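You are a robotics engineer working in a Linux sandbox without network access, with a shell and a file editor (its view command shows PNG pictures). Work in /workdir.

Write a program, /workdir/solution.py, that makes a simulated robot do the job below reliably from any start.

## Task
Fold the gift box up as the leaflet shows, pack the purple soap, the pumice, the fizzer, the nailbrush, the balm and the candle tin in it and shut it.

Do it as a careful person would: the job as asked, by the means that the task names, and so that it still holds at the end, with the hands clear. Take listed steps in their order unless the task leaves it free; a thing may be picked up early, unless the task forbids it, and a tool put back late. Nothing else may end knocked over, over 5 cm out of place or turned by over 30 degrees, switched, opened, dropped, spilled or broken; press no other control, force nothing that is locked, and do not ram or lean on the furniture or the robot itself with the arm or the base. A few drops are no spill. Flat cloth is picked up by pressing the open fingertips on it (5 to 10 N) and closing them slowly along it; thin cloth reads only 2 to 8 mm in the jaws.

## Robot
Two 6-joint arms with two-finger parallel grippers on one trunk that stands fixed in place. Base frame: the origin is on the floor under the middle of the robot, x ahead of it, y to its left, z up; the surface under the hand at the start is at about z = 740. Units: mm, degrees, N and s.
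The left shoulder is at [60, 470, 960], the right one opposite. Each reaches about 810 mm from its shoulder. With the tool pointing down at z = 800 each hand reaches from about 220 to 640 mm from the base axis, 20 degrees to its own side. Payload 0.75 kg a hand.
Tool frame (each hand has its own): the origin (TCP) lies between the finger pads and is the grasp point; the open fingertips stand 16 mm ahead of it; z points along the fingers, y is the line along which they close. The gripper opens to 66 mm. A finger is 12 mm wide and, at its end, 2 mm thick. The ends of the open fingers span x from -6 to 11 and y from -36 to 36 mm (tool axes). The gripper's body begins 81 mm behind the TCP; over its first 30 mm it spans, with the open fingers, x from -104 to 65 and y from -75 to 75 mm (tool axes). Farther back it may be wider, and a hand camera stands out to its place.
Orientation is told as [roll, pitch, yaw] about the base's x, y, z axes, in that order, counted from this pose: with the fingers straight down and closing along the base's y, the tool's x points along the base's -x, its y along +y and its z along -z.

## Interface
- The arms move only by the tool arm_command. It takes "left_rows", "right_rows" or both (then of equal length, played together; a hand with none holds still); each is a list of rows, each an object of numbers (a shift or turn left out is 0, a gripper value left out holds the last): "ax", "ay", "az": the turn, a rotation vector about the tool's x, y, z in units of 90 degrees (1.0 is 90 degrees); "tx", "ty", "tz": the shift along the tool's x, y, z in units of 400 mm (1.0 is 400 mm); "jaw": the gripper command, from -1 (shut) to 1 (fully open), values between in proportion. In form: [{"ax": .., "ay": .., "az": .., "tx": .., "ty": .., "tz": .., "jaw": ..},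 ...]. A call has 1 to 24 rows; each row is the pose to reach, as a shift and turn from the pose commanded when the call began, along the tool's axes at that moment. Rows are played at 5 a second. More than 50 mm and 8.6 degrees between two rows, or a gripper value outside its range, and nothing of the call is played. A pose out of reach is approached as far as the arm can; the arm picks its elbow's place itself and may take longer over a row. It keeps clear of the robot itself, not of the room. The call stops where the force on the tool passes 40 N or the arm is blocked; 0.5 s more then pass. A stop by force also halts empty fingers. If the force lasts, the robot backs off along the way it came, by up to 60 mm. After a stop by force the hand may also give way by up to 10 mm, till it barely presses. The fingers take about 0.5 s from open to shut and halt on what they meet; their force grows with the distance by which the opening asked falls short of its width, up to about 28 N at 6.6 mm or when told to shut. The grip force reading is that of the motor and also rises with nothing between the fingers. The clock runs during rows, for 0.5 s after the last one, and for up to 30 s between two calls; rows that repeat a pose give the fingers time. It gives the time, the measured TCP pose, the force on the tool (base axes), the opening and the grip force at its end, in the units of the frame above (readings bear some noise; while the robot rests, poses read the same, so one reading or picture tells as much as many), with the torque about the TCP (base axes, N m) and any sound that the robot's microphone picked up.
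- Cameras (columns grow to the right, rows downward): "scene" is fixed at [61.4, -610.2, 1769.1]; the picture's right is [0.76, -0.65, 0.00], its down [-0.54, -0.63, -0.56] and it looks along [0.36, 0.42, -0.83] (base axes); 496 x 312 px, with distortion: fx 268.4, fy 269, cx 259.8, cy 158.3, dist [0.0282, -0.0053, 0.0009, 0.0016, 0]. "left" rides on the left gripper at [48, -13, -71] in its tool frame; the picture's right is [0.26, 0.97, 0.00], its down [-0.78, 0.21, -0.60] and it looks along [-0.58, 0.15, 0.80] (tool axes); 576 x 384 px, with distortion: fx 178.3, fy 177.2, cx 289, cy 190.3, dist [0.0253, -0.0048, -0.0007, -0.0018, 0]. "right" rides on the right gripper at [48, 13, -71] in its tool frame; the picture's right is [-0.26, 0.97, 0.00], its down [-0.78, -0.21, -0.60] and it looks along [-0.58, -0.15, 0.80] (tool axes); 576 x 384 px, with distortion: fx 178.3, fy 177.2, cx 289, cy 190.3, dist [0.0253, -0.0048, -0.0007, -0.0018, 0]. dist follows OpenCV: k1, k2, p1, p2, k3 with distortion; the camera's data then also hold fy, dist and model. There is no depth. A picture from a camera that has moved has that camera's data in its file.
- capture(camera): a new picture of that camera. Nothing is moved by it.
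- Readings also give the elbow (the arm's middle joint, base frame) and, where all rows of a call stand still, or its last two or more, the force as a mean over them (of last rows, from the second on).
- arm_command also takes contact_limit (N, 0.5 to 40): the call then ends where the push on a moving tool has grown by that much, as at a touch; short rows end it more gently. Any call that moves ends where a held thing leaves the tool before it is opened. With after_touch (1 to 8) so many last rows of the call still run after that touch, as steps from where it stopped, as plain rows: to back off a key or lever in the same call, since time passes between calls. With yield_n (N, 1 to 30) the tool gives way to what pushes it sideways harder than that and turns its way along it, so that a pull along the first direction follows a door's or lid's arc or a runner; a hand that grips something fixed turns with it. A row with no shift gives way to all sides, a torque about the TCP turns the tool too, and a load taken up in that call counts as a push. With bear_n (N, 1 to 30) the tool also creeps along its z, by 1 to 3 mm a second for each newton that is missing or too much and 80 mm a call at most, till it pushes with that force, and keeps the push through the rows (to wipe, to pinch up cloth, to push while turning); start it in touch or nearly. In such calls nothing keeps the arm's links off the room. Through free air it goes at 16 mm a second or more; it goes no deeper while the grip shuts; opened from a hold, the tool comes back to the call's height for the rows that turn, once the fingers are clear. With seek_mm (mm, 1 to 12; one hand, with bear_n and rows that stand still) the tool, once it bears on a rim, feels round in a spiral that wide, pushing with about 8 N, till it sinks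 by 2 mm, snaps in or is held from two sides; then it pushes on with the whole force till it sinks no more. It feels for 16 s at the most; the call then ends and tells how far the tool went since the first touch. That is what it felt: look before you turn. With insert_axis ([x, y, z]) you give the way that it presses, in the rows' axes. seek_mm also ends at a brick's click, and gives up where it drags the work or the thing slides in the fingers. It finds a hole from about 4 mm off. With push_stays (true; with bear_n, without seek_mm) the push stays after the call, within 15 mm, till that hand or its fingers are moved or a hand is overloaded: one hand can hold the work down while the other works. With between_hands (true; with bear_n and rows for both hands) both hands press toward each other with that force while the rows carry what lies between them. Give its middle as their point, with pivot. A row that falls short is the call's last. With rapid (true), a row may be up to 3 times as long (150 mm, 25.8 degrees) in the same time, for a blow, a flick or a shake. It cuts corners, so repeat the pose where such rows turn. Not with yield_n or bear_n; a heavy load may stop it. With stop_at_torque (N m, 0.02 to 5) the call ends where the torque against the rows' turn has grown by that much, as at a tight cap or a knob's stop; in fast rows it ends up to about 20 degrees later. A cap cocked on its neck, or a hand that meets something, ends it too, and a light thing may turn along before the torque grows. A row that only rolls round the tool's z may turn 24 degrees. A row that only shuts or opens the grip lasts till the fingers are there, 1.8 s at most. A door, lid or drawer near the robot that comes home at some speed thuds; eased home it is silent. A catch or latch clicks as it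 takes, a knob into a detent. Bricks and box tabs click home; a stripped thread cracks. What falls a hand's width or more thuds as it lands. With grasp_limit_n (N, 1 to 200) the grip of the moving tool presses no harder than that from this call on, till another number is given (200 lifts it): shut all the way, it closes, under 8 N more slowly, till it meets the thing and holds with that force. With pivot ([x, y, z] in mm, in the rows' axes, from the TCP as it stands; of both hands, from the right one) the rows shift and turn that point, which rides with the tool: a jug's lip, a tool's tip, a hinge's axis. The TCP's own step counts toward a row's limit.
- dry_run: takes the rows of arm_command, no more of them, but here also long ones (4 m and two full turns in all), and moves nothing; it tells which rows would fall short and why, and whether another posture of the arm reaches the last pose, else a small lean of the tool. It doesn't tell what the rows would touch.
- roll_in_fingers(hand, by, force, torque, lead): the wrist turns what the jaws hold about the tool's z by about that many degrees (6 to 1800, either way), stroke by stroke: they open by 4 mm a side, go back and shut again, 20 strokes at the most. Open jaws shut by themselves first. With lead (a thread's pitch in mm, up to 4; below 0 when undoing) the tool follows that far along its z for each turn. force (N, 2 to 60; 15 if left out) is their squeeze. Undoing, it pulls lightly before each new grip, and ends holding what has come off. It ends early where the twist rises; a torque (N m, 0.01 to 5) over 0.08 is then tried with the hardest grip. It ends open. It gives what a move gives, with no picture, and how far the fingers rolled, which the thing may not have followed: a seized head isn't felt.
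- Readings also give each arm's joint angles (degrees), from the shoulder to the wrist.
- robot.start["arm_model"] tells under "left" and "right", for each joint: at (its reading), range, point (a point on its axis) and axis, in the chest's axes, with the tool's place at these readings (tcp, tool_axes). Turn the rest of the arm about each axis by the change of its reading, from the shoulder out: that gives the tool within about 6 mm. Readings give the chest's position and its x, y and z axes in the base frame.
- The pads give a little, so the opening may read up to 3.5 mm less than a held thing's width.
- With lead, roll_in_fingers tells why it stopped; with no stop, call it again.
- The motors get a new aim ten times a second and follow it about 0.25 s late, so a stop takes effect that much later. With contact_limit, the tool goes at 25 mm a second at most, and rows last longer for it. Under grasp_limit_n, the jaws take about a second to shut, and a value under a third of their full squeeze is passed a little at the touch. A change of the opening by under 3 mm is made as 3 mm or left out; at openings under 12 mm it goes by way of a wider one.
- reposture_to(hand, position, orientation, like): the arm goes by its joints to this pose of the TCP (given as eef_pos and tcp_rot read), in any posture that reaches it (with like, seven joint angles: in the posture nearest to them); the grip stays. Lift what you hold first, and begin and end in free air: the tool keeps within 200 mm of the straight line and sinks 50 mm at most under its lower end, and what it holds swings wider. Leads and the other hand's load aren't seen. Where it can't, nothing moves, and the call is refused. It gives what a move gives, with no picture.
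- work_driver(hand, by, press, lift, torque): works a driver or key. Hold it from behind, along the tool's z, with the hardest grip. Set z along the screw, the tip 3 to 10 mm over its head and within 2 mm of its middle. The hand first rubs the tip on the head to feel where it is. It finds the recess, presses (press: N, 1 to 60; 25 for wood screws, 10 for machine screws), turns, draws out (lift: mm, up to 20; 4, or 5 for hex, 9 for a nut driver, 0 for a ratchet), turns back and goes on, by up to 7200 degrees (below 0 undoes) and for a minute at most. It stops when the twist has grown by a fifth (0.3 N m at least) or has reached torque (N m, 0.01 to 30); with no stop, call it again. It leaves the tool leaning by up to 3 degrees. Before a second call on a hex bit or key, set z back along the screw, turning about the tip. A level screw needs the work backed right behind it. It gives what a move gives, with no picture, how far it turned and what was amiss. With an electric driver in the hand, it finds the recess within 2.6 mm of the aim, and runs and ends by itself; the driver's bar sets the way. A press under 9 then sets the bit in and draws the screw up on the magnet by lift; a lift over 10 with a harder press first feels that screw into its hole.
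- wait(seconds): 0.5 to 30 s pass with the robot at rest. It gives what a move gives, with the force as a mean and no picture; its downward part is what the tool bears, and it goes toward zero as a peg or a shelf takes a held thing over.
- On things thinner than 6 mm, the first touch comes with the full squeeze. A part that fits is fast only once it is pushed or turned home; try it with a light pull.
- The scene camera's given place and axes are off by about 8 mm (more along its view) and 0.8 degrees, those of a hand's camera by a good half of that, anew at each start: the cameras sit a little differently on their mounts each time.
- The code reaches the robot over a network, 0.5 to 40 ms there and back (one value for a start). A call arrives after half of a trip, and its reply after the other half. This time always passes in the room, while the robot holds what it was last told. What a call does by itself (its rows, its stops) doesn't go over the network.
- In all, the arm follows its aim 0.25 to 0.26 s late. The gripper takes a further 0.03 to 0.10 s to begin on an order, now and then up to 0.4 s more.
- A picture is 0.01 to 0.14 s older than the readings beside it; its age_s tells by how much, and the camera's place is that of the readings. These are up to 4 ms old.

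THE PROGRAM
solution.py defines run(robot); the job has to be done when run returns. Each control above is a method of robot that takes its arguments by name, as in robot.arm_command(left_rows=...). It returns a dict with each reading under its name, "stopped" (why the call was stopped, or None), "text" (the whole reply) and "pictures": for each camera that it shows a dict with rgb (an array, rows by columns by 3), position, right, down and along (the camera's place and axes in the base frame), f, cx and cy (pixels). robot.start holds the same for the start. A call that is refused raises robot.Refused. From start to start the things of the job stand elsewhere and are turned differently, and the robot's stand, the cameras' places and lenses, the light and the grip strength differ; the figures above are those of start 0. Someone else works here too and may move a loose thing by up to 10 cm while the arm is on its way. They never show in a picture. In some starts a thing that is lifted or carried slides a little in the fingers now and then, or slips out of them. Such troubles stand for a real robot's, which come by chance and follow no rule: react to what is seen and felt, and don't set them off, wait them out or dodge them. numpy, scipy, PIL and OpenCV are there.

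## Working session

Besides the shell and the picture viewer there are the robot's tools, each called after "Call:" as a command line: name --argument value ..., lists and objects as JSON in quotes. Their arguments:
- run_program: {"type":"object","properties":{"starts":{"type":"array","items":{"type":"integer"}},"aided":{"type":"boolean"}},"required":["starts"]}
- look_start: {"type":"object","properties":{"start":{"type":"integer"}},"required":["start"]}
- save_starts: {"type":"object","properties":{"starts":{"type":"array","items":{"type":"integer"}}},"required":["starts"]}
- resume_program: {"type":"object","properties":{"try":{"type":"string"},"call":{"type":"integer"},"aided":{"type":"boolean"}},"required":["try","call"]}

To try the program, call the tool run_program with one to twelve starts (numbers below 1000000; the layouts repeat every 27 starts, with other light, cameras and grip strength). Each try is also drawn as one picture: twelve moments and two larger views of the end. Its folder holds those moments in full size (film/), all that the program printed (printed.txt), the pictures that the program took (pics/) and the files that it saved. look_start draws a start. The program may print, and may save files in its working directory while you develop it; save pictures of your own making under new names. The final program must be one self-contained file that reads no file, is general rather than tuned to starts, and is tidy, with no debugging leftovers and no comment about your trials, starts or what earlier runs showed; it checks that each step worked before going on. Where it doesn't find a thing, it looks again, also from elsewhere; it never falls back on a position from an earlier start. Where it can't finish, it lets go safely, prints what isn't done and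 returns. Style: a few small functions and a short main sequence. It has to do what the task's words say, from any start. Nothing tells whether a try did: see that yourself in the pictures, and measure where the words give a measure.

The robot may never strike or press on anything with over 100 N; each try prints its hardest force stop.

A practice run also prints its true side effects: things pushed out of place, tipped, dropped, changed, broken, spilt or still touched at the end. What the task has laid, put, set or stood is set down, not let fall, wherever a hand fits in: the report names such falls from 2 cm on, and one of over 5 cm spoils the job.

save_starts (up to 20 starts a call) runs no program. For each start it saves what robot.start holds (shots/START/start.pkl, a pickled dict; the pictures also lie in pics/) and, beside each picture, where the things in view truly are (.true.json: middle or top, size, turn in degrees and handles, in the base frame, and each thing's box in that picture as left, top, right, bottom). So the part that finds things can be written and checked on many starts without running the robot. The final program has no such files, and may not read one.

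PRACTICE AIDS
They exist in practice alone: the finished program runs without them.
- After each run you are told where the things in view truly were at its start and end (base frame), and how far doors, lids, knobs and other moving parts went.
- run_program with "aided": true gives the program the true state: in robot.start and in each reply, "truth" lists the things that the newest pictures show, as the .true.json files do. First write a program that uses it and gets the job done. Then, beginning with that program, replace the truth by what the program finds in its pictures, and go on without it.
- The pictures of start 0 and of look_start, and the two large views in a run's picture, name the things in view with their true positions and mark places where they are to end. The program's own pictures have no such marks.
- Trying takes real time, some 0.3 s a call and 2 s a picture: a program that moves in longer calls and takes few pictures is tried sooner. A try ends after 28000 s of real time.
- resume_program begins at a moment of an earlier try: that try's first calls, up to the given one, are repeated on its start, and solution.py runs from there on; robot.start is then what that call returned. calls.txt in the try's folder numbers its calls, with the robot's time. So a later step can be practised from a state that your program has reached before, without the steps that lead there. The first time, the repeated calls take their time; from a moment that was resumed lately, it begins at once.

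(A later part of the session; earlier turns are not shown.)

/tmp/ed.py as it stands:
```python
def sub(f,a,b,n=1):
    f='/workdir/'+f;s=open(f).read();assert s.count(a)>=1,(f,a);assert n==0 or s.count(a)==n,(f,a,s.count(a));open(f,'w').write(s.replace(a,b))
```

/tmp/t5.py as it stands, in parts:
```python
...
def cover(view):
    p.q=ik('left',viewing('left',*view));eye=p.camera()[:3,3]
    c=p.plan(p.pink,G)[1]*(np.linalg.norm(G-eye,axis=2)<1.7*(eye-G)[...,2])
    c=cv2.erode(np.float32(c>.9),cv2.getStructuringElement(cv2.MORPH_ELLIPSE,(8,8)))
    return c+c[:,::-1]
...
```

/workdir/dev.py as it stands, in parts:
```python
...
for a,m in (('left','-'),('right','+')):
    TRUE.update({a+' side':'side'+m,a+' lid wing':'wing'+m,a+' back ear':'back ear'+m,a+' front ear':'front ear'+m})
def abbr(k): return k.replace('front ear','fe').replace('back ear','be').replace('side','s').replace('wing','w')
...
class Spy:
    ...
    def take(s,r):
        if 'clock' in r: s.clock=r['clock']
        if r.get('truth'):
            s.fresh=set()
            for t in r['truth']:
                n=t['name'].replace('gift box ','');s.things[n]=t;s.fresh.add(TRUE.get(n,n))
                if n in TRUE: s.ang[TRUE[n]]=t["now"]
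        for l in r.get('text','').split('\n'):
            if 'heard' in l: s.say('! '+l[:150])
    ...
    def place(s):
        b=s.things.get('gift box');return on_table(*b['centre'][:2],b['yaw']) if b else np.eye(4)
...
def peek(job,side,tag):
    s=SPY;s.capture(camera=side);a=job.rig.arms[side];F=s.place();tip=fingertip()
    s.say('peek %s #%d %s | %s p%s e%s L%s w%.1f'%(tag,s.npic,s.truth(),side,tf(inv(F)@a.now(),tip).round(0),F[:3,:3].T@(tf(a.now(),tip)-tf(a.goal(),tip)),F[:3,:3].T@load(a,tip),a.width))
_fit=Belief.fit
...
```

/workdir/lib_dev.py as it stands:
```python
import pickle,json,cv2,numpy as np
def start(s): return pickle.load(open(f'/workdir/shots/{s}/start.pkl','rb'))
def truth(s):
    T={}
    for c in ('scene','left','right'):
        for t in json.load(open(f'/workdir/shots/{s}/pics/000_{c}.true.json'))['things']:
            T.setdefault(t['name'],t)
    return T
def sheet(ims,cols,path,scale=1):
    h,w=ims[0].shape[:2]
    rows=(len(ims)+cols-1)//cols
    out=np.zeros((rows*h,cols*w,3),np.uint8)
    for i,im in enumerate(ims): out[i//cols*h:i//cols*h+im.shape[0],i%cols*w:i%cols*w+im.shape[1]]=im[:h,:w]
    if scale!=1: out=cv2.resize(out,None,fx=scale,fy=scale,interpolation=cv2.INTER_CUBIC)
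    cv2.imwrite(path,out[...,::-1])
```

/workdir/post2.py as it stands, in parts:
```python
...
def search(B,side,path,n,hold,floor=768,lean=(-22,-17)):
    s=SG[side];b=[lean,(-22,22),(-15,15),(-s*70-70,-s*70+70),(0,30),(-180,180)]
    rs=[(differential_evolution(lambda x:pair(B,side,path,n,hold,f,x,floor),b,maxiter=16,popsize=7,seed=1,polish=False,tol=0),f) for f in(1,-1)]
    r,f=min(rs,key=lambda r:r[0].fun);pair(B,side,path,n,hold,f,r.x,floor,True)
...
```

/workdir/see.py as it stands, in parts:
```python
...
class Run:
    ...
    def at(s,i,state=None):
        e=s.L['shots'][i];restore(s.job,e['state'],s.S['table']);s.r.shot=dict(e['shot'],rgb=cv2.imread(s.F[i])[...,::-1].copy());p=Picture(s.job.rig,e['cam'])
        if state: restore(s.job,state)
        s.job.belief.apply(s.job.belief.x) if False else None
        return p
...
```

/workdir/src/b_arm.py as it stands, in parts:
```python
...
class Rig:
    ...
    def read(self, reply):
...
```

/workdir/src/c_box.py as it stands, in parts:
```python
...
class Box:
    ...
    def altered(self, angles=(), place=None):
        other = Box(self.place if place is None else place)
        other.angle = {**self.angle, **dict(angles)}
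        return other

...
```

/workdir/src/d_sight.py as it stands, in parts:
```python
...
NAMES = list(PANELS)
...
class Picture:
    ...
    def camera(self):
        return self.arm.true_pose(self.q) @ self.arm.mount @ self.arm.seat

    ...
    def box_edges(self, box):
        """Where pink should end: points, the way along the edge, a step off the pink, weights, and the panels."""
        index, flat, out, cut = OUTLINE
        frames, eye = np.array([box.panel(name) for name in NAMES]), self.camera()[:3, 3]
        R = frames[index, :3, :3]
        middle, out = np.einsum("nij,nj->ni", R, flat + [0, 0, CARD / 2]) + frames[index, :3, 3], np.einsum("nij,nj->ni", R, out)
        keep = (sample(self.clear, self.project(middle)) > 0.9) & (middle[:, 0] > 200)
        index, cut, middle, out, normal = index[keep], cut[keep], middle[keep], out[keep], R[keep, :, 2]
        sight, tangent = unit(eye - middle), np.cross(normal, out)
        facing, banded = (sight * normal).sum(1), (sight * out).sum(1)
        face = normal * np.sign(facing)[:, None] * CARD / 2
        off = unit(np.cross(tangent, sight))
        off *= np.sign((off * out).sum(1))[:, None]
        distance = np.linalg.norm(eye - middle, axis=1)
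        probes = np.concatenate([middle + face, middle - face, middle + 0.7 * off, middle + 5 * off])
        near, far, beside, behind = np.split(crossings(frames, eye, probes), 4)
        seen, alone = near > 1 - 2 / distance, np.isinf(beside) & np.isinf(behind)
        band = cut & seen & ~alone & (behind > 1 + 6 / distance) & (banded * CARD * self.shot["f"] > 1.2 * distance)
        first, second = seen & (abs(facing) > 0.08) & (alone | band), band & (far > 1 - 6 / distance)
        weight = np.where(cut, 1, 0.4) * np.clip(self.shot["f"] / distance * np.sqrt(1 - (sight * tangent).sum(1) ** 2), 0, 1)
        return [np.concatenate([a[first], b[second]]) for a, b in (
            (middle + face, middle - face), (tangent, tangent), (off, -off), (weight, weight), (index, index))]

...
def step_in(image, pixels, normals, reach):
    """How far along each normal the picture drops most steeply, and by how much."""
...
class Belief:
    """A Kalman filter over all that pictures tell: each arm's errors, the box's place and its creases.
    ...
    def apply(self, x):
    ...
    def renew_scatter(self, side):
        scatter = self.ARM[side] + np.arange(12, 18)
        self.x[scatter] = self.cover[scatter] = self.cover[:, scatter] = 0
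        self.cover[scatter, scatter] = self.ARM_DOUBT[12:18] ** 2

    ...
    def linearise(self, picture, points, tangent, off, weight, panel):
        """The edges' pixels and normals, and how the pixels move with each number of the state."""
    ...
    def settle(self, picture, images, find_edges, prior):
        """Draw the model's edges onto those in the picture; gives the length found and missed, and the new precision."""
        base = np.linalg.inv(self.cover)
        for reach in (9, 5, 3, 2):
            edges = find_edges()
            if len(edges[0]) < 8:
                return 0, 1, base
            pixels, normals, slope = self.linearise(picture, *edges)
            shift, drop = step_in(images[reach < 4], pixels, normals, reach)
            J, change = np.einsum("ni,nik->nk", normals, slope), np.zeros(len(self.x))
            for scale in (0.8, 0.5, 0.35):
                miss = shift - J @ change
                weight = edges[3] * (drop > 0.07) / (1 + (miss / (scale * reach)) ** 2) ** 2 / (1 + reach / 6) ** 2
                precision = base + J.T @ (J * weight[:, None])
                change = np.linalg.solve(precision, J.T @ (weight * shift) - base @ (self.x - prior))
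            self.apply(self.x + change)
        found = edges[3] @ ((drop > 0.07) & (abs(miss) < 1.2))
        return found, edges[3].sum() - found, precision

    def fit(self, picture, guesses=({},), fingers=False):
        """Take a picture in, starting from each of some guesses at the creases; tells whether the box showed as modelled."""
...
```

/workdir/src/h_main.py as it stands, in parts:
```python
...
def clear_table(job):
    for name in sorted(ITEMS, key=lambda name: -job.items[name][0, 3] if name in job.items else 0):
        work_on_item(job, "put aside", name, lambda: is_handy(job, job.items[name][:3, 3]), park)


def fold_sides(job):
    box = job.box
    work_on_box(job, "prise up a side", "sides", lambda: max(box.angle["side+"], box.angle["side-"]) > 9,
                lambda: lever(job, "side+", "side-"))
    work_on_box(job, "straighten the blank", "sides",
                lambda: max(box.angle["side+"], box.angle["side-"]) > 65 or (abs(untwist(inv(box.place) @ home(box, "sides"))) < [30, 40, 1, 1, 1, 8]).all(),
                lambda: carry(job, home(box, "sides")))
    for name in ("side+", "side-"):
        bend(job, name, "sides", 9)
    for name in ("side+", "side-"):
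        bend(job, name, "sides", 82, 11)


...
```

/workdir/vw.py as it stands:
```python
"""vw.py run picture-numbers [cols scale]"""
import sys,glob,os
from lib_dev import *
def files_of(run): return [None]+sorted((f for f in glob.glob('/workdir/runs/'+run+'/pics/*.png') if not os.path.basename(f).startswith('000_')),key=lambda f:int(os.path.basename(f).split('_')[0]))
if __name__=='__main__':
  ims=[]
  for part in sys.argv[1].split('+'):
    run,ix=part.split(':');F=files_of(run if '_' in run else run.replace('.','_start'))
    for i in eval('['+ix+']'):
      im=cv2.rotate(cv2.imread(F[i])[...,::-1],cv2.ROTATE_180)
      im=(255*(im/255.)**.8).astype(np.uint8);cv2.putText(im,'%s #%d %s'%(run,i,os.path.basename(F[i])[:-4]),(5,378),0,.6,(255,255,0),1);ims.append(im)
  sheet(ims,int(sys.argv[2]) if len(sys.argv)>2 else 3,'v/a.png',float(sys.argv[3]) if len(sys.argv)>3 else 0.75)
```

```bash
cd /workdir; cat > summ.py <<'E'
"""summ.py NNN: per start, the steps with their counts, and the troubles"""
import sys,glob,re,itertools
for d in sorted(glob.glob('runs/%s_start*'%sys.argv[1])):
    L=open(d+'/log.txt').read().split('\n');out=[];last=None
    for l in L:
        m=re.match(r' *(\d+) +(\d+) == (.*?) \|',l)
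        if m:
            w=re.sub(r'fold (up|in) the |the |purple | wall| tin','',m[3]).replace('put aside ','p:').replace('pack ','k:').replace('front ear','fe').replace('back ear','be').replace('prise up a side','prise').replace('straighten blank','str')
            if w==last: out[-1][1]+=1
            else: out.append([w,1,''])
            last=w
        elif 'no room' in l and out: out[-1][2]+='c'
        elif 'TROUBLE' in l and out: out[-1][2]+='[%s %s]'%(l.split()[0],l.split('TROUBLE ')[1][:34])
        elif ' lever ' in l and out and int(re.search(r'lean (\d+)',l)[1])<=36: out[-1][2]+='x'
    print(d.split('_start')[1],' '.join(w+('*%d'%n if n>1 else '')+t for w,n,t in out if n>1 or t),'|',open(d+'/printed.txt').read().strip()[-70:])
E
python3 summ.py 073; for n in 80 56; do sed -n '/== raise the back/,/== pack/p' runs/073_start$n/log.txt | cut -c1-170 | head -12; done;  grep -B7 -A6 "not held well" runs/073_start75/log.txt runs/073_start67/log.txt -h | cut -c1-130
```

```text
54 prisex side+*3 side-*2 be+*2c fe-*7[318 out of the right arm's reach][331 out of the right arm's reach][344 out of the right arm's reach][357 out of the right arm's reach][370 out of the right arm's reach][383 out of the right arm's reach][396 out of the right arm's reach] |  front ear- : Trouble('could not fold in the front ear-') t=651 cpu=14
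55 side+*2 side-*2 be+*2c roll front*2c flap*2 wing+x wing+*2 wing-*2 k:pumice*3c[565 the box does not lie as it did]c k:fizzer*2[719 the fizzer is not held well] | DONE t=1347 cpu=24
56 side+*3 side-*2 be+*2c roll front*2c flap*2 wing+x wing+*2 wing-*2 raise back*2[513 the lid did not stay up] k:pumice*4c[552 the box does not lie as it did]c[591 the pumice is not held well] | DONE t=1324 cpu=24
63 side-x side+*2 side-*2 be-*2c roll front*2c flap*2 wing-x wing+*2 wing-*2 raise back*2[530 the lid did not stay up] k:candle*2c | DONE t=1319 cpu=24
67 p:pumice[125 the pumice is not held well] side+*3x side-*2 be+*2c roll front*2c flap*2 wing+x wing+*2 wing-*2 k:pumice*3c[586 the box does not lie as it did]c | DONE t=1373 cpu=25
71 side-x side+*2 side-*2 be-*2c roll front*7c[538 the box does not lie as it did][573 stopped in row 4 (left hand): the ][605 stopped in row 4 (left hand): the ][636 stopped in row 3 (left hand): the ] | he front wall : Trouble('could not roll the front wall') t=1037 cpu=24
72 prisex side+*2 side-*2 be+*2c roll front*2c flap*2x wing+x wing+*2 wing-*2 k:pumice*2c | DONE t=1321 cpu=23
75 p:nailbrush*2[47 out of the right arm's reach] p:soap*2[122 the purple soap is not held well] prisex side+*2 side-*2 be+*2c roll front*2c flap*2 wing+x wing+*2 wing-*2 k:pumice*2c k:soap*3[636 the purple soap is not held well] shut lid*2[784 the box does not lie as it did] | DONE t=1423 cpu=25
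76 p:pumice*6c[61 no hand gets there][105 the pumice is not held well][150 the pumice is not held well][195 the pumice is not held well][240 the pumice is not held well][279 the pumice does not lie where it d] |  aside pumice : Trouble('could not put aside the pumice') t=322 cpu=19
80 p:pumice*2[45 out of the left arm's reach] side+*2 side-*2 be-*2c roll front*2c flap*2 wing-x wing+*2 wing-*2 raise back*2[516 the lid did not stay up] k:candle*3c[668 the candle tin is not held well] | DONE t=1300 cpu=22
 501  881 == raise the back wall | box (389,50,-178) front=88 rim=88 inner=92 flap=79 s+=90 w+=91 be+=88 fe+=89 s-=89 w-=92 be-=90 fe-=90
 501  881 right gap inf room 30 23
 505  893 fit check #99 l ok (44, 0) err(4,-4,-1) back=0~2.0/-0? be+=88~6.8/81
 509  898 fit check #100 r ok (59, 21) err(4,-6,-0) back=-0~0.5/0 be+=88~6.8/81
 516  914 fit raise_back #101 r BAD BAFFLED (37, 40) err(5,-8,-0) back=-0~8.0/15
 516  914 TROUBLE the lid did not stay up
 521  918 fit review #102 l ok (45, 0) err(4,-8,-1) back=17~12.1/15
 521  918 fit review #103 r BAD (47, 36) err(4,-8,-1) back=17~12.1/15?
 524  923 fit review #104 l ok (78, 10) err(4,-3,-1) back=17~12.0/15?
 525  923 fit review #105 r ok (112, 36) err(4,-3,-1) back=13~0.9/15?
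 525  923 == raise the back wall | box (389,53,-179) front=88 rim=88 inner=92 back=13 flap=79 s+=90 w+=92 be+=88 fe+=89 s-=89 w-=92 be-=88 fe-=90
 525  923 right gap inf room 30 23
 499  865 == raise the back wall | box (391,-49,1) front=85 rim=88 inner=92 flap=78 s+=89 w+=92 be+=89 fe+=90 s-=93 w-=93 be-=86 fe-=90
 499  865 left gap 29 room 30 23
 502  872 fit check #95 r ok (41, 11) err(0,2,0) back=0~1.4/0? be-=86~5.7/80
 506  877 fit check #96 l ok (58, 17) err(2,5,-0) back=0~0.5/0?
 513  892 fit raise_back #97 l BAD (51, 38) err(2,5,-0) back=0~8.0/16
 513  892 TROUBLE the lid did not stay up
 518  897 fit review #98 l BAD (63, 34) err(2,5,-0) back=0~12.1/16?
 518  897 fit review #99 r ok (44, 11) err(-0,2,0) back=15~3.3/16?
 521  901 fit review #100 l ok (111, 34) err(2,2,0) back=14~0.8/16?
 521  901 == raise the back wall | box (392,-49,1) front=86 rim=88 inner=92 back=14 flap=79 s+=89 w+=92 be+=89 fe+=80 s-=93 w-=93 be-=86 fe-=90
 521  901 left gap inf room 30 23
 526  913 fit check #101 r ok (64, 19) err(3,3,0) back=14~0.9/16? fe+=80~1.9/90
 110  156 score ((90,left))
 113  163 spot purple soap ok 0.85 (312,397,126) #26 true (313,397,128) z750 tilt0
 119  171 take purple soap left (90,-10,0) level -0.0 w 43.0
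 120  173 slip left
 120  173 slip right
 121  173 slip left
 121  173 slip right
 122  174 TROUBLE the purple soap is not held well
 134  187 spot purple soap ok 0.78 (305,398,138) #30 true (308,396,140) z750 tilt0
 134  187 == put aside purple soap | box (370,-7,-23) 
 134  187 score ((90,left))
 136  189 spot purple soap ok 0.84 (307,396,138) #31 true (308,396,140) z750 tilt0
 142  197 take purple soap left (90,-10,0) level 0.0 w 43.0
 149  205 set left -4 short 3.7 w 43.4
--
 622 1090 == pack purple soap | box (408,-2,-4) front=88 rim=85 inner=92 back=32 flap=79 s+=89 w+=92 be+=88 fe+=90 s-=89 w-=91 be-
 622 1090 score ((18,left))
 625 1095 spot purple soap ok 0.77 (298,491,162) #116 true (299,490,161) z750 tilt0
 631 1103 take purple soap left (90,0,0) level -1.2 w 43.4
 634 1111 slip left
 634 1111 slip right
 636 1115 fit pack #117 l ok (47, 23) err(-6,-0,-1)
 636 1115 TROUBLE the purple soap is not held well
 645 1126 spot purple soap ok 0.82 (265,366,117) #119 true (268,365,119) z750 tilt0
 645 1126 == pack purple soap | box (408,-2,-4) front=88 rim=85 inner=92 back=31 flap=79 s+=88 w+=92 be+=89 fe+=90 s-=89 w-=91 be-
 645 1126 score ((80,left))
 647 1128 spot purple soap ok 0.87 (266,366,117) #120 true (268,365,119) z750 tilt0
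 653 1136 take purple soap left (90,-20,0) level -0.0 w 43.0
 660 1146 set left -4 short 2.8 w 43.0
--
 100  126 spot candle tin ok 0.81 (542,-276,0) #24 true (546,-275,4) z749 tilt0
 106  135 take candle tin right (0,-10,0) level 0.1 w 48.4
 113  145 set right -4 short 3.6 w 48.4
 116  149 == put aside pumice | box (440,15,15) 
 116  149 score ((94,left))
 119  158 spot pumice ok 0.89 (444,426,30) #25 true (445,433,-151) z750 tilt0
 125  167 take pumice left (90,0,0) level 2.0 w 0.0
 125  167 TROUBLE the pumice is not held well
 136  180 spot pumice ok 0.84 (538,435,27) #29 true (539,441,-151) z750 tilt0
 136  180 == prise up a side | box (440,15,15) 
 136  180 score ((14,left))
 139  184 fit check #30 l ok (55, 3) err(1,-5,-0) s-=0~1.7/0
 146  199 lever side- left (-60,-12,-1) level 3.6 lean 48 w 47.6 drift -4.6 trim 0.0
 147  200 slip left
```

```bash
cd /workdir; grep -h "BAFFLED" runs/073_start{55,56,67,75,63,80,72}/log.txt | grep -v "locate" | cut -c1-120; echo; for n in 55 56 63 67 72 75 80; do echo $n $(grep -c " fit .* ok" runs/073_start$n/log.txt) $(grep " fit .* BAD" runs/073_start$n/log.txt | awk '{print $4}' | sort | uniq -c | tr '\n' ' '); done; grep -A3 "not held well" runs/073_start{55,56,80}/log.txt -h | grep spot | cut -c1-120
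```

```text
 555  988 fit review #101 l BAD BAFFLED (10, 30) err(-1,-4,-0) back=16~9.1/0?
 565 1009 fit check #104 r BAD BAFFLED (28, 78) err(-2,-4,-1) s-=89~2.6/89
 579 1025 fit check #109 r BAD BAFFLED (68, 71) err(-2,-4,-1) s-=89~3.3/89
 552  966 fit check #106 r BAD BAFFLED (57, 83) err(4,4,1) s-=89~2.8/89
 566  983 fit check #111 r BAD BAFFLED (69, 77) err(4,4,1) s-=89~3.4/89
 574  997 fit review #112 r BAD BAFFLED (84, 86) err(0,6,1) s-=89~9.6/89
 674 1150 fit pack #128 l BAD BAFFLED (86, 91) err(1,2,1) be-=88~1.9/84
 586 1054 fit check #113 l BAD BAFFLED (36, 38) err(-0,-4,0) s-=89~2.3/89 be-=84~4.1/89
 675 1196 fit pack #127 l BAD BAFFLED (68, 105) err(1,-5,1) be-=89~2.1/84
 723 1270 fit pack #133 r BAD BAFFLED (44, 51) err(0,-2,0) be-=89~2.2/84
 738 1301 fit pack #135 r BAD BAFFLED (47, 69) err(0,-2,0)
 577 1011 fit review #107 l BAD BAFFLED (5, 38) err(-5,1,-1) front=85~3.8/90 back=16~9.1/17?
 676 1171 fit pack #122 l BAD BAFFLED (40, 46) err(-6,-0,-1) back=31~0.9/15
 700 1214 fit pack #125 l BAD BAFFLED (95, 118) err(-7,1,-1) back=31~1.0/16
 709 1224 fit pack #126 l BAD BAFFLED (82, 118) err(-7,1,-1) back=31~1.1/16 be-=89~1.3/78
 747 1286 fit pack #131 r BAD BAFFLED (26, 31) err(-7,1,-1) back=31~1.3/16 be-=89~1.4/78
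 784 1345 fit check #136 r BAD BAFFLED (22, 33) err(-7,-0,-0) back=31~1.5/16? lid=0~2.2/-2
 709 1248 fit pack #128 r BAD BAFFLED (72, 79) err(-4,-5,-1) rim=91~6.3/83 inner=92~7.5/96
 718 1258 fit pack #129 r BAD BAFFLED (70, 95) err(-3,-4,-2) rim=91~6.3/83 inner=92~7.5/96 be+=90~1.9/84
 516  914 fit raise_back #101 r BAD BAFFLED (37, 40) err(5,-8,-0) back=-0~8.0/15
 713 1227 fit pack #132 r BAD BAFFLED (53, 91) err(0,0,0) rim=90~6.2/86 be-=90~1.0/84
 722 1236 fit pack #133 r BAD BAFFLED (70, 101) err(1,2,0) rim=90~6.2/86 be+=90~1.9/84 be-=90~1.1/84
 561  993 fit review #101 l BAD BAFFLED (7, 34) err(-4,-1,-1) back=16~9.1/17?

55 83 6 <genexpr> 4 check 1 lock_front 4 pack 4 review
56 91 2 <genexpr> 3 check 2 lock_front 4 pack 1 raise_back 5 review
63 96 3 <genexpr> 1 check 2 lock_front 3 pack 1 raise_back 2 review
67 91 2 <genexpr> 3 check 2 lock_front 6 pack 6 review
72 88 1 <genexpr> 2 check 2 lock_front 7 pack 4 review
75 92 1 <genexpr> 2 check 2 lock_front 8 pack 8 review
80 99 2 <genexpr> 1 check 2 lock_front 3 pack 1 raise_back 4 review
 723 1262 spot fizzer ok 0.86 (313,-484,0) #128 true (319,-481,-130) z749 tilt0
 605 1043 spot pumice ok 0.88 (433,472,9) #119 true (436,469,8) z750 tilt0
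 672 1157 spot candle tin ok 0.89 (602,-483,0) #127 true (604,-482,-35) z749 tilt0
```

```bash
cd /workdir; cat > /tmp/t6.py <<'E'
exec(open('/workdir/see.py').read())
ims=[]
def truebox(R,i,job):
    e=R.L['shots'][i];b=e['things']['gift box'];B=job.box.altered({k:v for k,v in e['ang'].items() if k in e['fresh']});return B
for part in sys.argv[1].split('+'):
    run,ix=part.split(':');R=Run(run)
    for i in eval('['+ix+']'):
        f=[f for f in R.L['fits'] if f['index']==i][-1];p=R.at(i,f['after']);B=truebox(R,i,R.job)
        E=p.box_edges(B);pixels,normals,_=Belief.linearise(type('x',(),dict(x=R.job.belief.x,box=B,ARM=Belief.ARM,PLACE=48,ANGLES=51))(),p,*E)
        shift,drop=step_in(p.pink,pixels,normals,5);im=p.shot['rgb'].copy();im=np.uint8(255*(im/255.)**.8);im[p.clear<.5]//=2
        for q,d in zip(pixels,drop): cv2.circle(im,tuple(np.int32(q+.5)),1,(0,255,0) if d>.07 else (0,0,255),-1)
        im=cv2.rotate(im,cv2.ROTATE_180);cv2.putText(im,'%s #%d %s'%(run,i,f['who']),(5,375),0,.6,(255,255,0),1);ims.append(im)
sheet(ims,3,'/workdir/v/a.png',float(sys.argv[2]) if len(sys.argv)>2 else 0.85)
E
python3 /tmp/t6.py 073.55:104,109+073.56:97,106+073.80:101,133
```

```text
(no output)
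```

View /workdir/v/a.png

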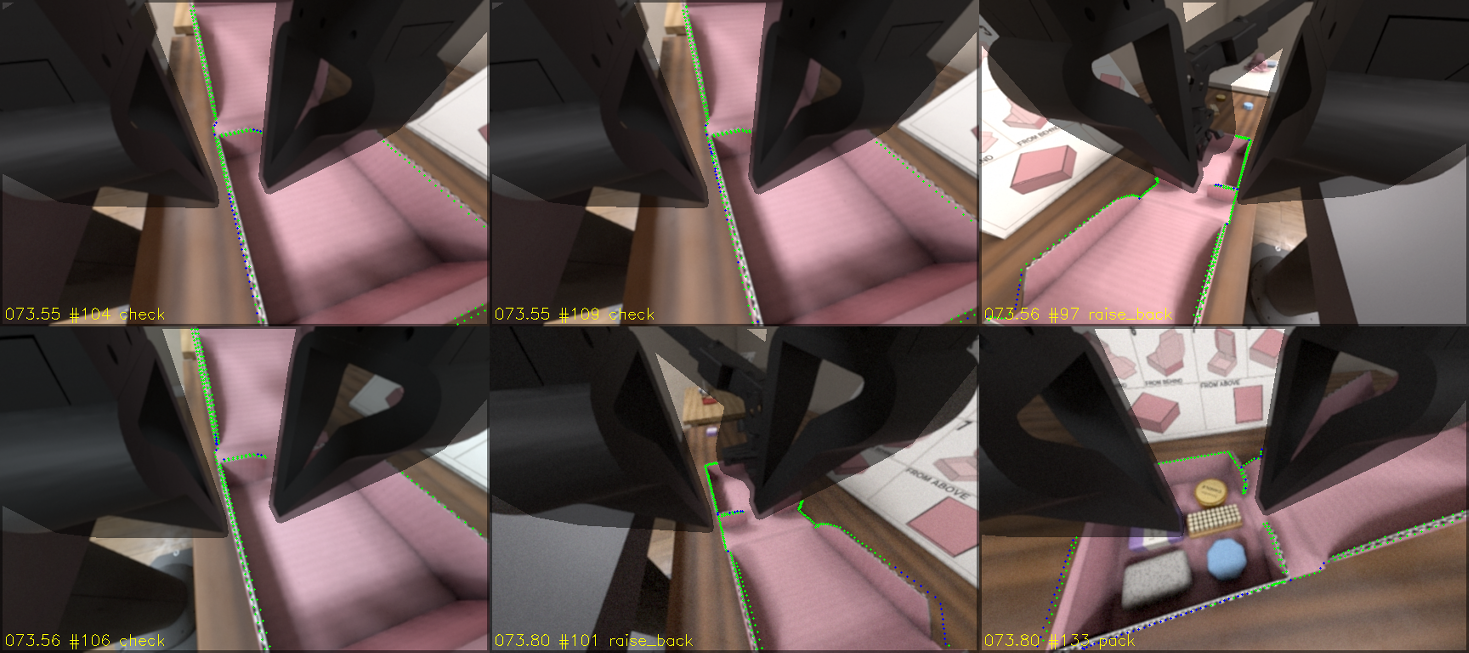

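```bash
cd /workdir; cat > replay.py <<'E'
"""replay.py runs...: redo the stored fits with the present code; compare verdicts and errors"""
exec(open('/workdir/see.py').read())
from multiprocessing import Pool
from collections import Counter
def one(run):
    R=Run(run);out=[]
    for f in R.L['fits']:
        if f['fingers'] or f['who']=='<genexpr>': continue
        i=f['index'];e=R.L['shots'][i];p=R.at(i,f['state']);B=R.job.belief;ok=B.fit(p,f['guesses']);b=e['things']['gift box']
        err=max([abs(B.box.angle[k]-e['ang'][k]) for k in NAMES[1:] if k in e['fresh'] and k in R.job.creases[:1] and np.sqrt(B.cover[50+NAMES.index(k)][50+NAMES.index(k)])<2]+[0])
        d=np.linalg.norm(B.box.place[:2,3]-b['centre'][:2]) if 'gift box' in e['fresh'] else 0
        out.append((run,i,f['who'],f['ok'],ok,B.baffled,err,d,max(B.last)[1:]))
    return out
A=sum(Pool(2).map(one,sys.argv[1:]),[])
for who in sorted({a[2] for a in A}):
    S=[a for a in A if a[2]==who];print('%-11s n %3d  bad before %3d now %3d baffled %2d  wrong-ok %d'%(who,len(S),sum(not a[3] for a in S),sum(not a[4] for a in S),sum(a[5] for a in S),sum(a[4] and (a[6]>7 or a[7]>12) for a in S)))
print([('%s#%d'%a[:2],round(a[6]),round(a[7]),a[3]) for a in A if a[4] and (a[6]>7 or a[7]>12)]);print('baffled',[('%s#%d'%a[:2],a[2][:3],a[8]) for a in A if a[5]]);print('lock',[a[8] for a in A if a[2]=='lock_front'])
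E
RUNS="073.55 073.56 073.63 073.67 073.72 073.75 073.80 073.54"; time python3 replay.py $RUNS | cut -c1-400
cat > /tmp/e1.py <<'E'
import sys;sys.path.insert(0,'/tmp')
from ed import sub
f='src/d_sight.py'
sub(f,"for reach in (9, 5, 3, 2):","for reach in (9, 5, 3, 3):")
sub(f,"        found = edges[3] @ ((drop > 0.07) & (abs(miss) < 1.2))\n","""        near = np.clip(1.6 * picture.shot["f"] / np.linalg.norm(edges[0] - picture.camera()[:3, 3], axis=1), 1.2, 3)
        found = edges[3] @ ((drop > 0.07) & (abs(miss) < near))
""")
E
python3 /tmp/e1.py;  python3 replay.py $RUNS | cut -c1-700
```

```text
check       n 247  bad before  16 now  16 baffled  5  wrong-ok 0
lock_front  n  14  bad before  13 now  13 baffled  0  wrong-ok 0
pack        n  86  bad before  35 now  35 baffled 11  wrong-ok 0
raise_back  n  10  bad before   3 now   3 baffled  0  wrong-ok 0
review      n 321  bad before  33 now  29 baffled  5  wrong-ok 3
[('073.55#34', 0, 18, np.False_), ('073.63#32', 0, 12, np.True_), ('073.80#95', 21, 6, np.True_)]
baffled [('073.55#101', 'rev', (10, 30)), ('073.55#104', 'che', (28, 73)), ('073.55#110', 'rev', (47, 82)), ('073.56#106', 'che', (59, 78)), ('073.56#111', 'che', (67, 79)), ('073.56#112', 'rev', (82, 83)), ('073.56#128', 'pac', (86, 91)), ('073.63#128', 'pac', (71, 79)), ('073.63#129', 'pac', (71, 95)), ('073.67#113', 'che', (37, 37)), ('073.67#127', 'pac', (68, 105)), ('073.67#132', 'pac', (37, 
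lock [(38, 21), (34, 16), (39, 21), (33, 18), (36, 24), (33, 21), (37, 19), (30, 19), (39, 23), (31, 19), (38, 22), (32, 20), (38, 20), (31, 19)]
check       n 247  bad before  16 now  14 baffled  4  wrong-ok 0
lock_front  n  14  bad before  13 now   5 baffled  0  wrong-ok 0
pack        n  86  bad before  35 now  31 baffled  8  wrong-ok 0
raise_back  n  10  bad before   3 now   3 baffled  0  wrong-ok 0
review      n 321  bad before  33 now  26 baffled  4  wrong-ok 4
[('073.55#34', 0, 18, np.False_), ('073.63#32', 0, 12, np.True_), ('073.75#99', 0, 15, np.True_), ('073.80#95', 21, 5, np.True_)]
baffled [('073.55#104', 'che', (28, 79)), ('073.55#110', 'rev', (48, 77)), ('073.56#106', 'che', (64, 72)), ('073.56#111', 'che', (68, 78)), ('073.56#112', 'rev', (81, 85)), ('073.63#129', 'pac', (73, 92)), ('073.67#127', 'pac', (69, 104)), ('073.67#132', 'pac', (40, 41)), ('073.67#135', 'pac', (49, 66)), ('073.72#101', 'rev', (7, 34)), ('073.75#107', 'rev', (5, 38)), ('073.75#125', 'pac', (106, 107)), ('073.75#126', 'pac', (87, 113)), ('073.75#136', 'che', (23, 33)), ('073.80#132', 'pac', (55, 88)), ('073.80#133', 'pac', (75, 96))]
lock [(39, 20), (34, 16), (44, 17), (34, 17), (41, 20), (35, 20), (38, 18), (31, 18), (42, 20), (33, 17), (42, 18), (40, 13), (43, 15), (34, 17)]
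real	1m16.693s
user	2m31.270s
sys	0m0.657s
```

```bash
cd /workdir; cat > /tmp/t7.py <<'E'
exec(open('/workdir/see.py').read())
ims=[]
for part in sys.argv[1].split('+'):
    run,ix=part.split(':');R=Run(run)
    for i in eval('['+ix+']'):
        f=[f for f in R.L['fits'] if f['index']==i][-1];p=R.at(i,f['state']);B=R.job.belief;B.renew_scatter(p.arm.side);B.apply(B.x);x0=B.x.copy()
        r=B.settle(p,[p.pink,p.linear_pink],lambda:p.box_edges(B.box),x0);E=p.box_edges(B.box);pixels,normals,_=B.linearise(p,*E)
        shift,drop=step_in(p.linear_pink,pixels,normals,3);im=p.shot['rgb'].copy();im=np.uint8(255*(im/255.)**.8);im[p.clear<.5]//=2;im=cv2.resize(im,None,fx=2,fy=2,interpolation=cv2.INTER_CUBIC)
        near=np.clip(1.6*p.shot["f"]/np.linalg.norm(E[0]-p.camera()[:3,3],axis=1),1.2,3)
        for q,d,s,n in zip(pixels,drop,shift,near): cv2.circle(im,tuple(np.int32(2*q+1)),1,(0,0,255) if d<.07 else (255,255,0) if abs(s)>n else (0,255,0),-1)
        c=np.int32(2*np.median(pixels[(drop<.07)|(abs(shift)>near)],0));x=np.clip(c[0]-250,0,1152-500);y=np.clip(c[1]-300,0,768-600);im=im[y:y+600,x:x+500]
        im=cv2.rotate(im,cv2.ROTATE_180);cv2.putText(im,'%s #%d %s %d/%d'%(run,i,f['who'],*r[:2]),(5,590),0,.6,(255,255,0),1);ims.append(im)
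cv2.imwrite('/workdir/v/a.png',np.hstack(ims)[...,::-1])
E
python3 /tmp/t7.py 073.56:106+073.67:127+073.56:112
```

```text
(no output)
```

View /workdir/v/a.png

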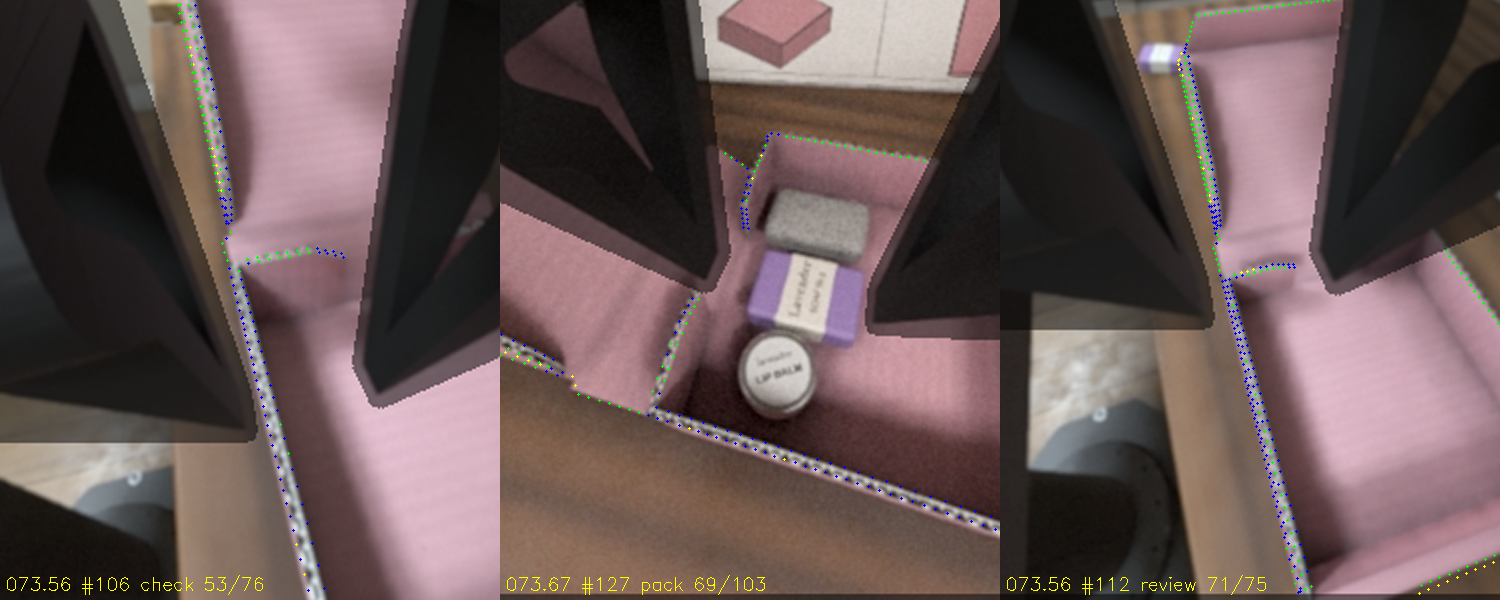

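```bash
cd /workdir; RUNS="073.55 073.56 073.63 073.67 073.72 073.75 073.80 073.54"; cat > /tmp/e1.py <<'E'
import sys;sys.path.insert(0,'/tmp')
from ed import sub
f='src/d_sight.py'
sub(f,"""        found = edges[3] @ ((drop > 0.07) & (abs(miss) < near))
""","""        shown = [(drop > 0.07) & (abs(shift - J @ change) < near) for shift, drop in (step_in(image, pixels, normals, 3) for image in images)]
        found = edges[3] @ np.any(shown, 0)
""")
sub(f,"first, second = seen & (abs(facing) > 0.08) & (alone | band), band & (far > 1 - 6 / distance)","first, second = seen & (abs(facing) > 0.15) & (alone | band), band & (far > 1 - 6 / distance)")
E
python3 /tmp/e1.py;  python3 replay.py $RUNS | cut -c1-700
```

```text
check       n 247  bad before  16 now   9 baffled  1  wrong-ok 0
lock_front  n  14  bad before  13 now   0 baffled  0  wrong-ok 0
pack        n  86  bad before  35 now  12 baffled  1  wrong-ok 0
raise_back  n  10  bad before   3 now   2 baffled  0  wrong-ok 0
review      n 321  bad before  33 now  27 baffled  0  wrong-ok 3
[('073.63#32', 0, 12, np.True_), ('073.63#35', 0, 13, np.True_), ('073.75#99', 0, 15, np.True_)]
baffled [('073.55#109', 'che', (44, 67)), ('073.75#126', 'pac', (64, 96))]
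lock [(51, 7), (44, 6), (57, 0), (42, 5), (56, 2), (47, 2), (49, 6), (43, 6), (61, 1), (44, 7), (53, 1), (45, 2), (47, 3), (44, 0)]
```

```bash
cd /workdir; for n in 54 55 56 63 67 71 72 75 80; do grep -h " lever " runs/073_start$n/log.txt | awk -v n=$n '{print n,$4,substr($5,1,1),$6,"lv",$8,"lean",$10,"w",$12,"dr",$14,"tr",$16}'; done | sort -k2,2 -s | awk '{printf "%s%s", $0, (NR%2?"  |  ":"\n")}'; for n in 55 56 80; do grep -B4 "not held well" runs/073_start$n/log.txt | cut -c1-90; done
```

```text
55 flap l (0,0,1) lv 0.2 lean 48 w 39.8 dr -3.3 tr 0.0  |  56 flap l (0,0,1) lv 0.8 lean 48 w 39.6 dr -4.0 tr 0.0
63 flap r (0,0,1) lv 1.4 lean 48 w 39.8 dr -5.7 tr 0.0  |  67 flap l (0,0,1) lv 1.9 lean 48 w 39.7 dr -2.0 tr 0.0
72 flap l (0,0,1) lv 1.6 lean 36 w 27.0 dr -5.5 tr 0.0  |  72 flap l (0,0,1) lv 1.0 lean 48 w 37.2 dr -4.0 tr 0.0
75 flap l (0,0,1) lv 0.5 lean 48 w 39.5 dr -3.5 tr 0.0  |  80 flap r (0,0,1) lv 1.4 lean 48 w 40.4 dr -3.3 tr 0.0
54 inner r (0,0,1) lv 2.3 lean 48 w 46.2 dr -6.1 tr 0.0  |  55 inner r (0,0,1) lv 1.4 lean 48 w 49.6 dr -8.1 tr 0.0
56 inner r (0,0,1) lv 2.3 lean 48 w 46.0 dr -5.5 tr 0.0  |  63 inner l (0,0,1) lv 1.6 lean 48 w 45.9 dr -6.3 tr 0.0
67 inner r (0,0,1) lv 2.4 lean 48 w 49.3 dr -8.3 tr 0.0  |  71 inner l (0,0,1) lv 1.5 lean 48 w 45.8 dr -5.1 tr 0.0
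72 inner r (0,0,1) lv 3.0 lean 48 w 49.6 dr -7.9 tr 0.0  |  75 inner r (0,0,1) lv 0.9 lean 48 w 45.8 dr -8.5 tr 0.0
80 inner l (0,0,1) lv 1.7 lean 48 w 46.0 dr -5.4 tr 0.0  |  54 side+ l (30,12,1) lv 2.4 lean 24 w 37.5 dr -10.3 tr 0.0
54 side+ l (30,12,1) lv 0.7 lean 48 w 47.0 dr -12.1 tr 0.0  |  55 side+ l (30,12,1) lv 1.9 lean 48 w 47.0 dr -4.7 tr 0.0
56 side+ r (-30,-12,-1) lv 2.7 lean 48 w 46.9 dr -11.0 tr 0.0  |  63 side+ l (0,0,1) lv 1.9 lean 48 w 47.5 dr -6.6 tr 0.0
67 side+ r (-60,-12,-1) lv 2.7 lean 36 w 36.5 dr -12.8 tr 0.0  |  67 side+ r (-60,-12,-1) lv 2.5 lean 48 w 47.0 dr -12.6 tr 0.0
71 side+ r (60,24,1) lv 5.1 lean 48 w 47.4 dr -5.2 tr 0.0  |  72 side+ r (0,0,-1) lv 1.4 lean 24 w 36.7 dr -13.3 tr 0.0
72 side+ r (0,0,-1) lv 1.7 lean 48 w 47.1 dr -13.6 tr 0.0  |  75 side+ r (-30,0,-1) lv 0.5 lean 24 w 37.1 dr -10.7 tr 0.0
75 side+ r (-30,0,-1) lv 0.6 lean 48 w 46.9 dr -12.2 tr 0.0  |  80 side+ r (30,24,-1) lv 3.4 lean 48 w 47.2 dr -4.8 tr 0.0
54 side- r (0,0,-1) lv 3.0 lean 48 w 47.3 dr -4.0 tr 0.0  |  55 side- r (0,0,1) lv 1.2 lean 48 w 47.3 dr -5.0 tr 0.0
56 side- l (-60,-24,1) lv 4.7 lean 48 w 47.2 dr -5.6 tr 0.0  |  63 side- l (60,12,1) lv 1.5 lean 24 w 41.9 dr -6.7 tr 0.0
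63 side- l (60,12,1) lv 1.7 lean 48 w 46.8 dr -12.3 tr 0.0  |  67 side- l (-60,-12,-1) lv 3.6 lean 48 w 47.6 dr -4.6 tr 0.0
71 side- l (30,12,1) lv 1.7 lean 24 w 37.6 dr -8.7 tr 0.0  |  71 side- l (30,12,1) lv 1.8 lean 48 w 46.8 dr -13.5 tr 0.0
72 side- r (0,0,1) lv 2.1 lean 48 w 47.7 dr -3.2 tr 0.0  |  75 side- r (0,0,1) lv 1.2 lean 48 w 47.6 dr -6.7 tr 0.0
80 side- l (60,12,1) lv 1.6 lean 48 w 47.2 dr -10.4 tr 0.0  |  55 wing+ l (0,0,1) lv -0.1 lean 24 w 27.7 dr -12.0 tr 0.0
55 wing+ l (0,0,1) lv -0.2 lean 48 w 39.3 dr -12.0 tr 0.0  |  56 wing+ l (0,0,1) lv 0.9 lean 24 w 30.4 dr -6.3 tr 0.0
56 wing+ l (0,0,1) lv 0.4 lean 48 w 39.1 dr -12.1 tr 0.0  |  63 wing+ r (0,0,1) lv -0.2 lean 48 w 39.9 dr -5.4 tr 0.0
67 wing+ l (0,0,1) lv 1.8 lean 24 w 27.3 dr -9.6 tr 0.0  |  67 wing+ l (0,0,1) lv 1.1 lean 48 w 39.4 dr -11.2 tr 0.0
72 wing+ l (0,0,1) lv 1.1 lean 24 w 27.0 dr -8.0 tr 0.0  |  72 wing+ l (0,0,1) lv 0.6 lean 48 w 39.3 dr -9.0 tr 0.0
75 wing+ l (0,0,1) lv -0.4 lean 24 w 29.0 dr -9.3 tr 0.0  |  75 wing+ l (0,0,1) lv -1.0 lean 48 w 38.8 dr -10.8 tr 0.0
80 wing+ r (0,0,1) lv 0.6 lean 48 w 39.6 dr -5.3 tr 0.0  |  55 wing- l (0,0,-1) lv 0.2 lean 48 w 39.8 dr -5.2 tr 0.0
56 wing- l (0,0,-1) lv 1.2 lean 48 w 39.4 dr -4.6 tr 0.0  |  63 wing- r (0,0,-1) lv 0.7 lean 24 w 29.1 dr -8.0 tr 0.0
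63 wing- r (0,0,-1) lv -0.2 lean 48 w 38.8 dr -12.4 tr 0.0  |  67 wing- l (0,0,-1) lv 0.8 lean 48 w 40.0 dr -5.3 tr 0.0
72 wing- l (0,0,-1) lv 1.9 lean 48 w 39.7 dr -3.0 tr 0.0  |  75 wing- l (0,0,-1) lv 0.5 lean 48 w 39.5 dr -5.6 tr 0.0
80 wing- r (0,0,-1) lv 1.2 lean 24 w 27.2 dr -10.2 tr 0.0  |  80 wing- r (0,0,-1) lv 1.3 lean 48 w 39.2 dr -10.6 tr 0.0
 709 1241 == pack fizzer | box (409,-4,-3) front=85 rim=89 inner=92 back=32 flap=78 s+=89 
 709 1241 score ((12,right))
 713 1248 spot fizzer ok 0.82 (330,-423,0) #127 true (334,-420,-132) z749 tilt0
 719 1257 take fizzer right (0,0,0) level -0.8 w 0.0
 719 1257 TROUBLE the fizzer is not held well
 586 1015 take pumice left (-90,0,0) level -0.4 w 41.1
 588 1019 slip left
 588 1019 slip right
 591 1028 fit pack #115 l ok (34, 0) err(2,3,1)
 591 1028 TROUBLE the pumice is not held well
 660 1142 spot candle tin ok 0.84 (610,-483,0) #126 true (612,-482,-34) z749 tilt0
 666 1150 take candle tin right (0,0,0) level 2.0 w 48.4
 667 1152 slip left
 667 1152 slip right
 668 1152 TROUBLE the candle tin is not held well
```

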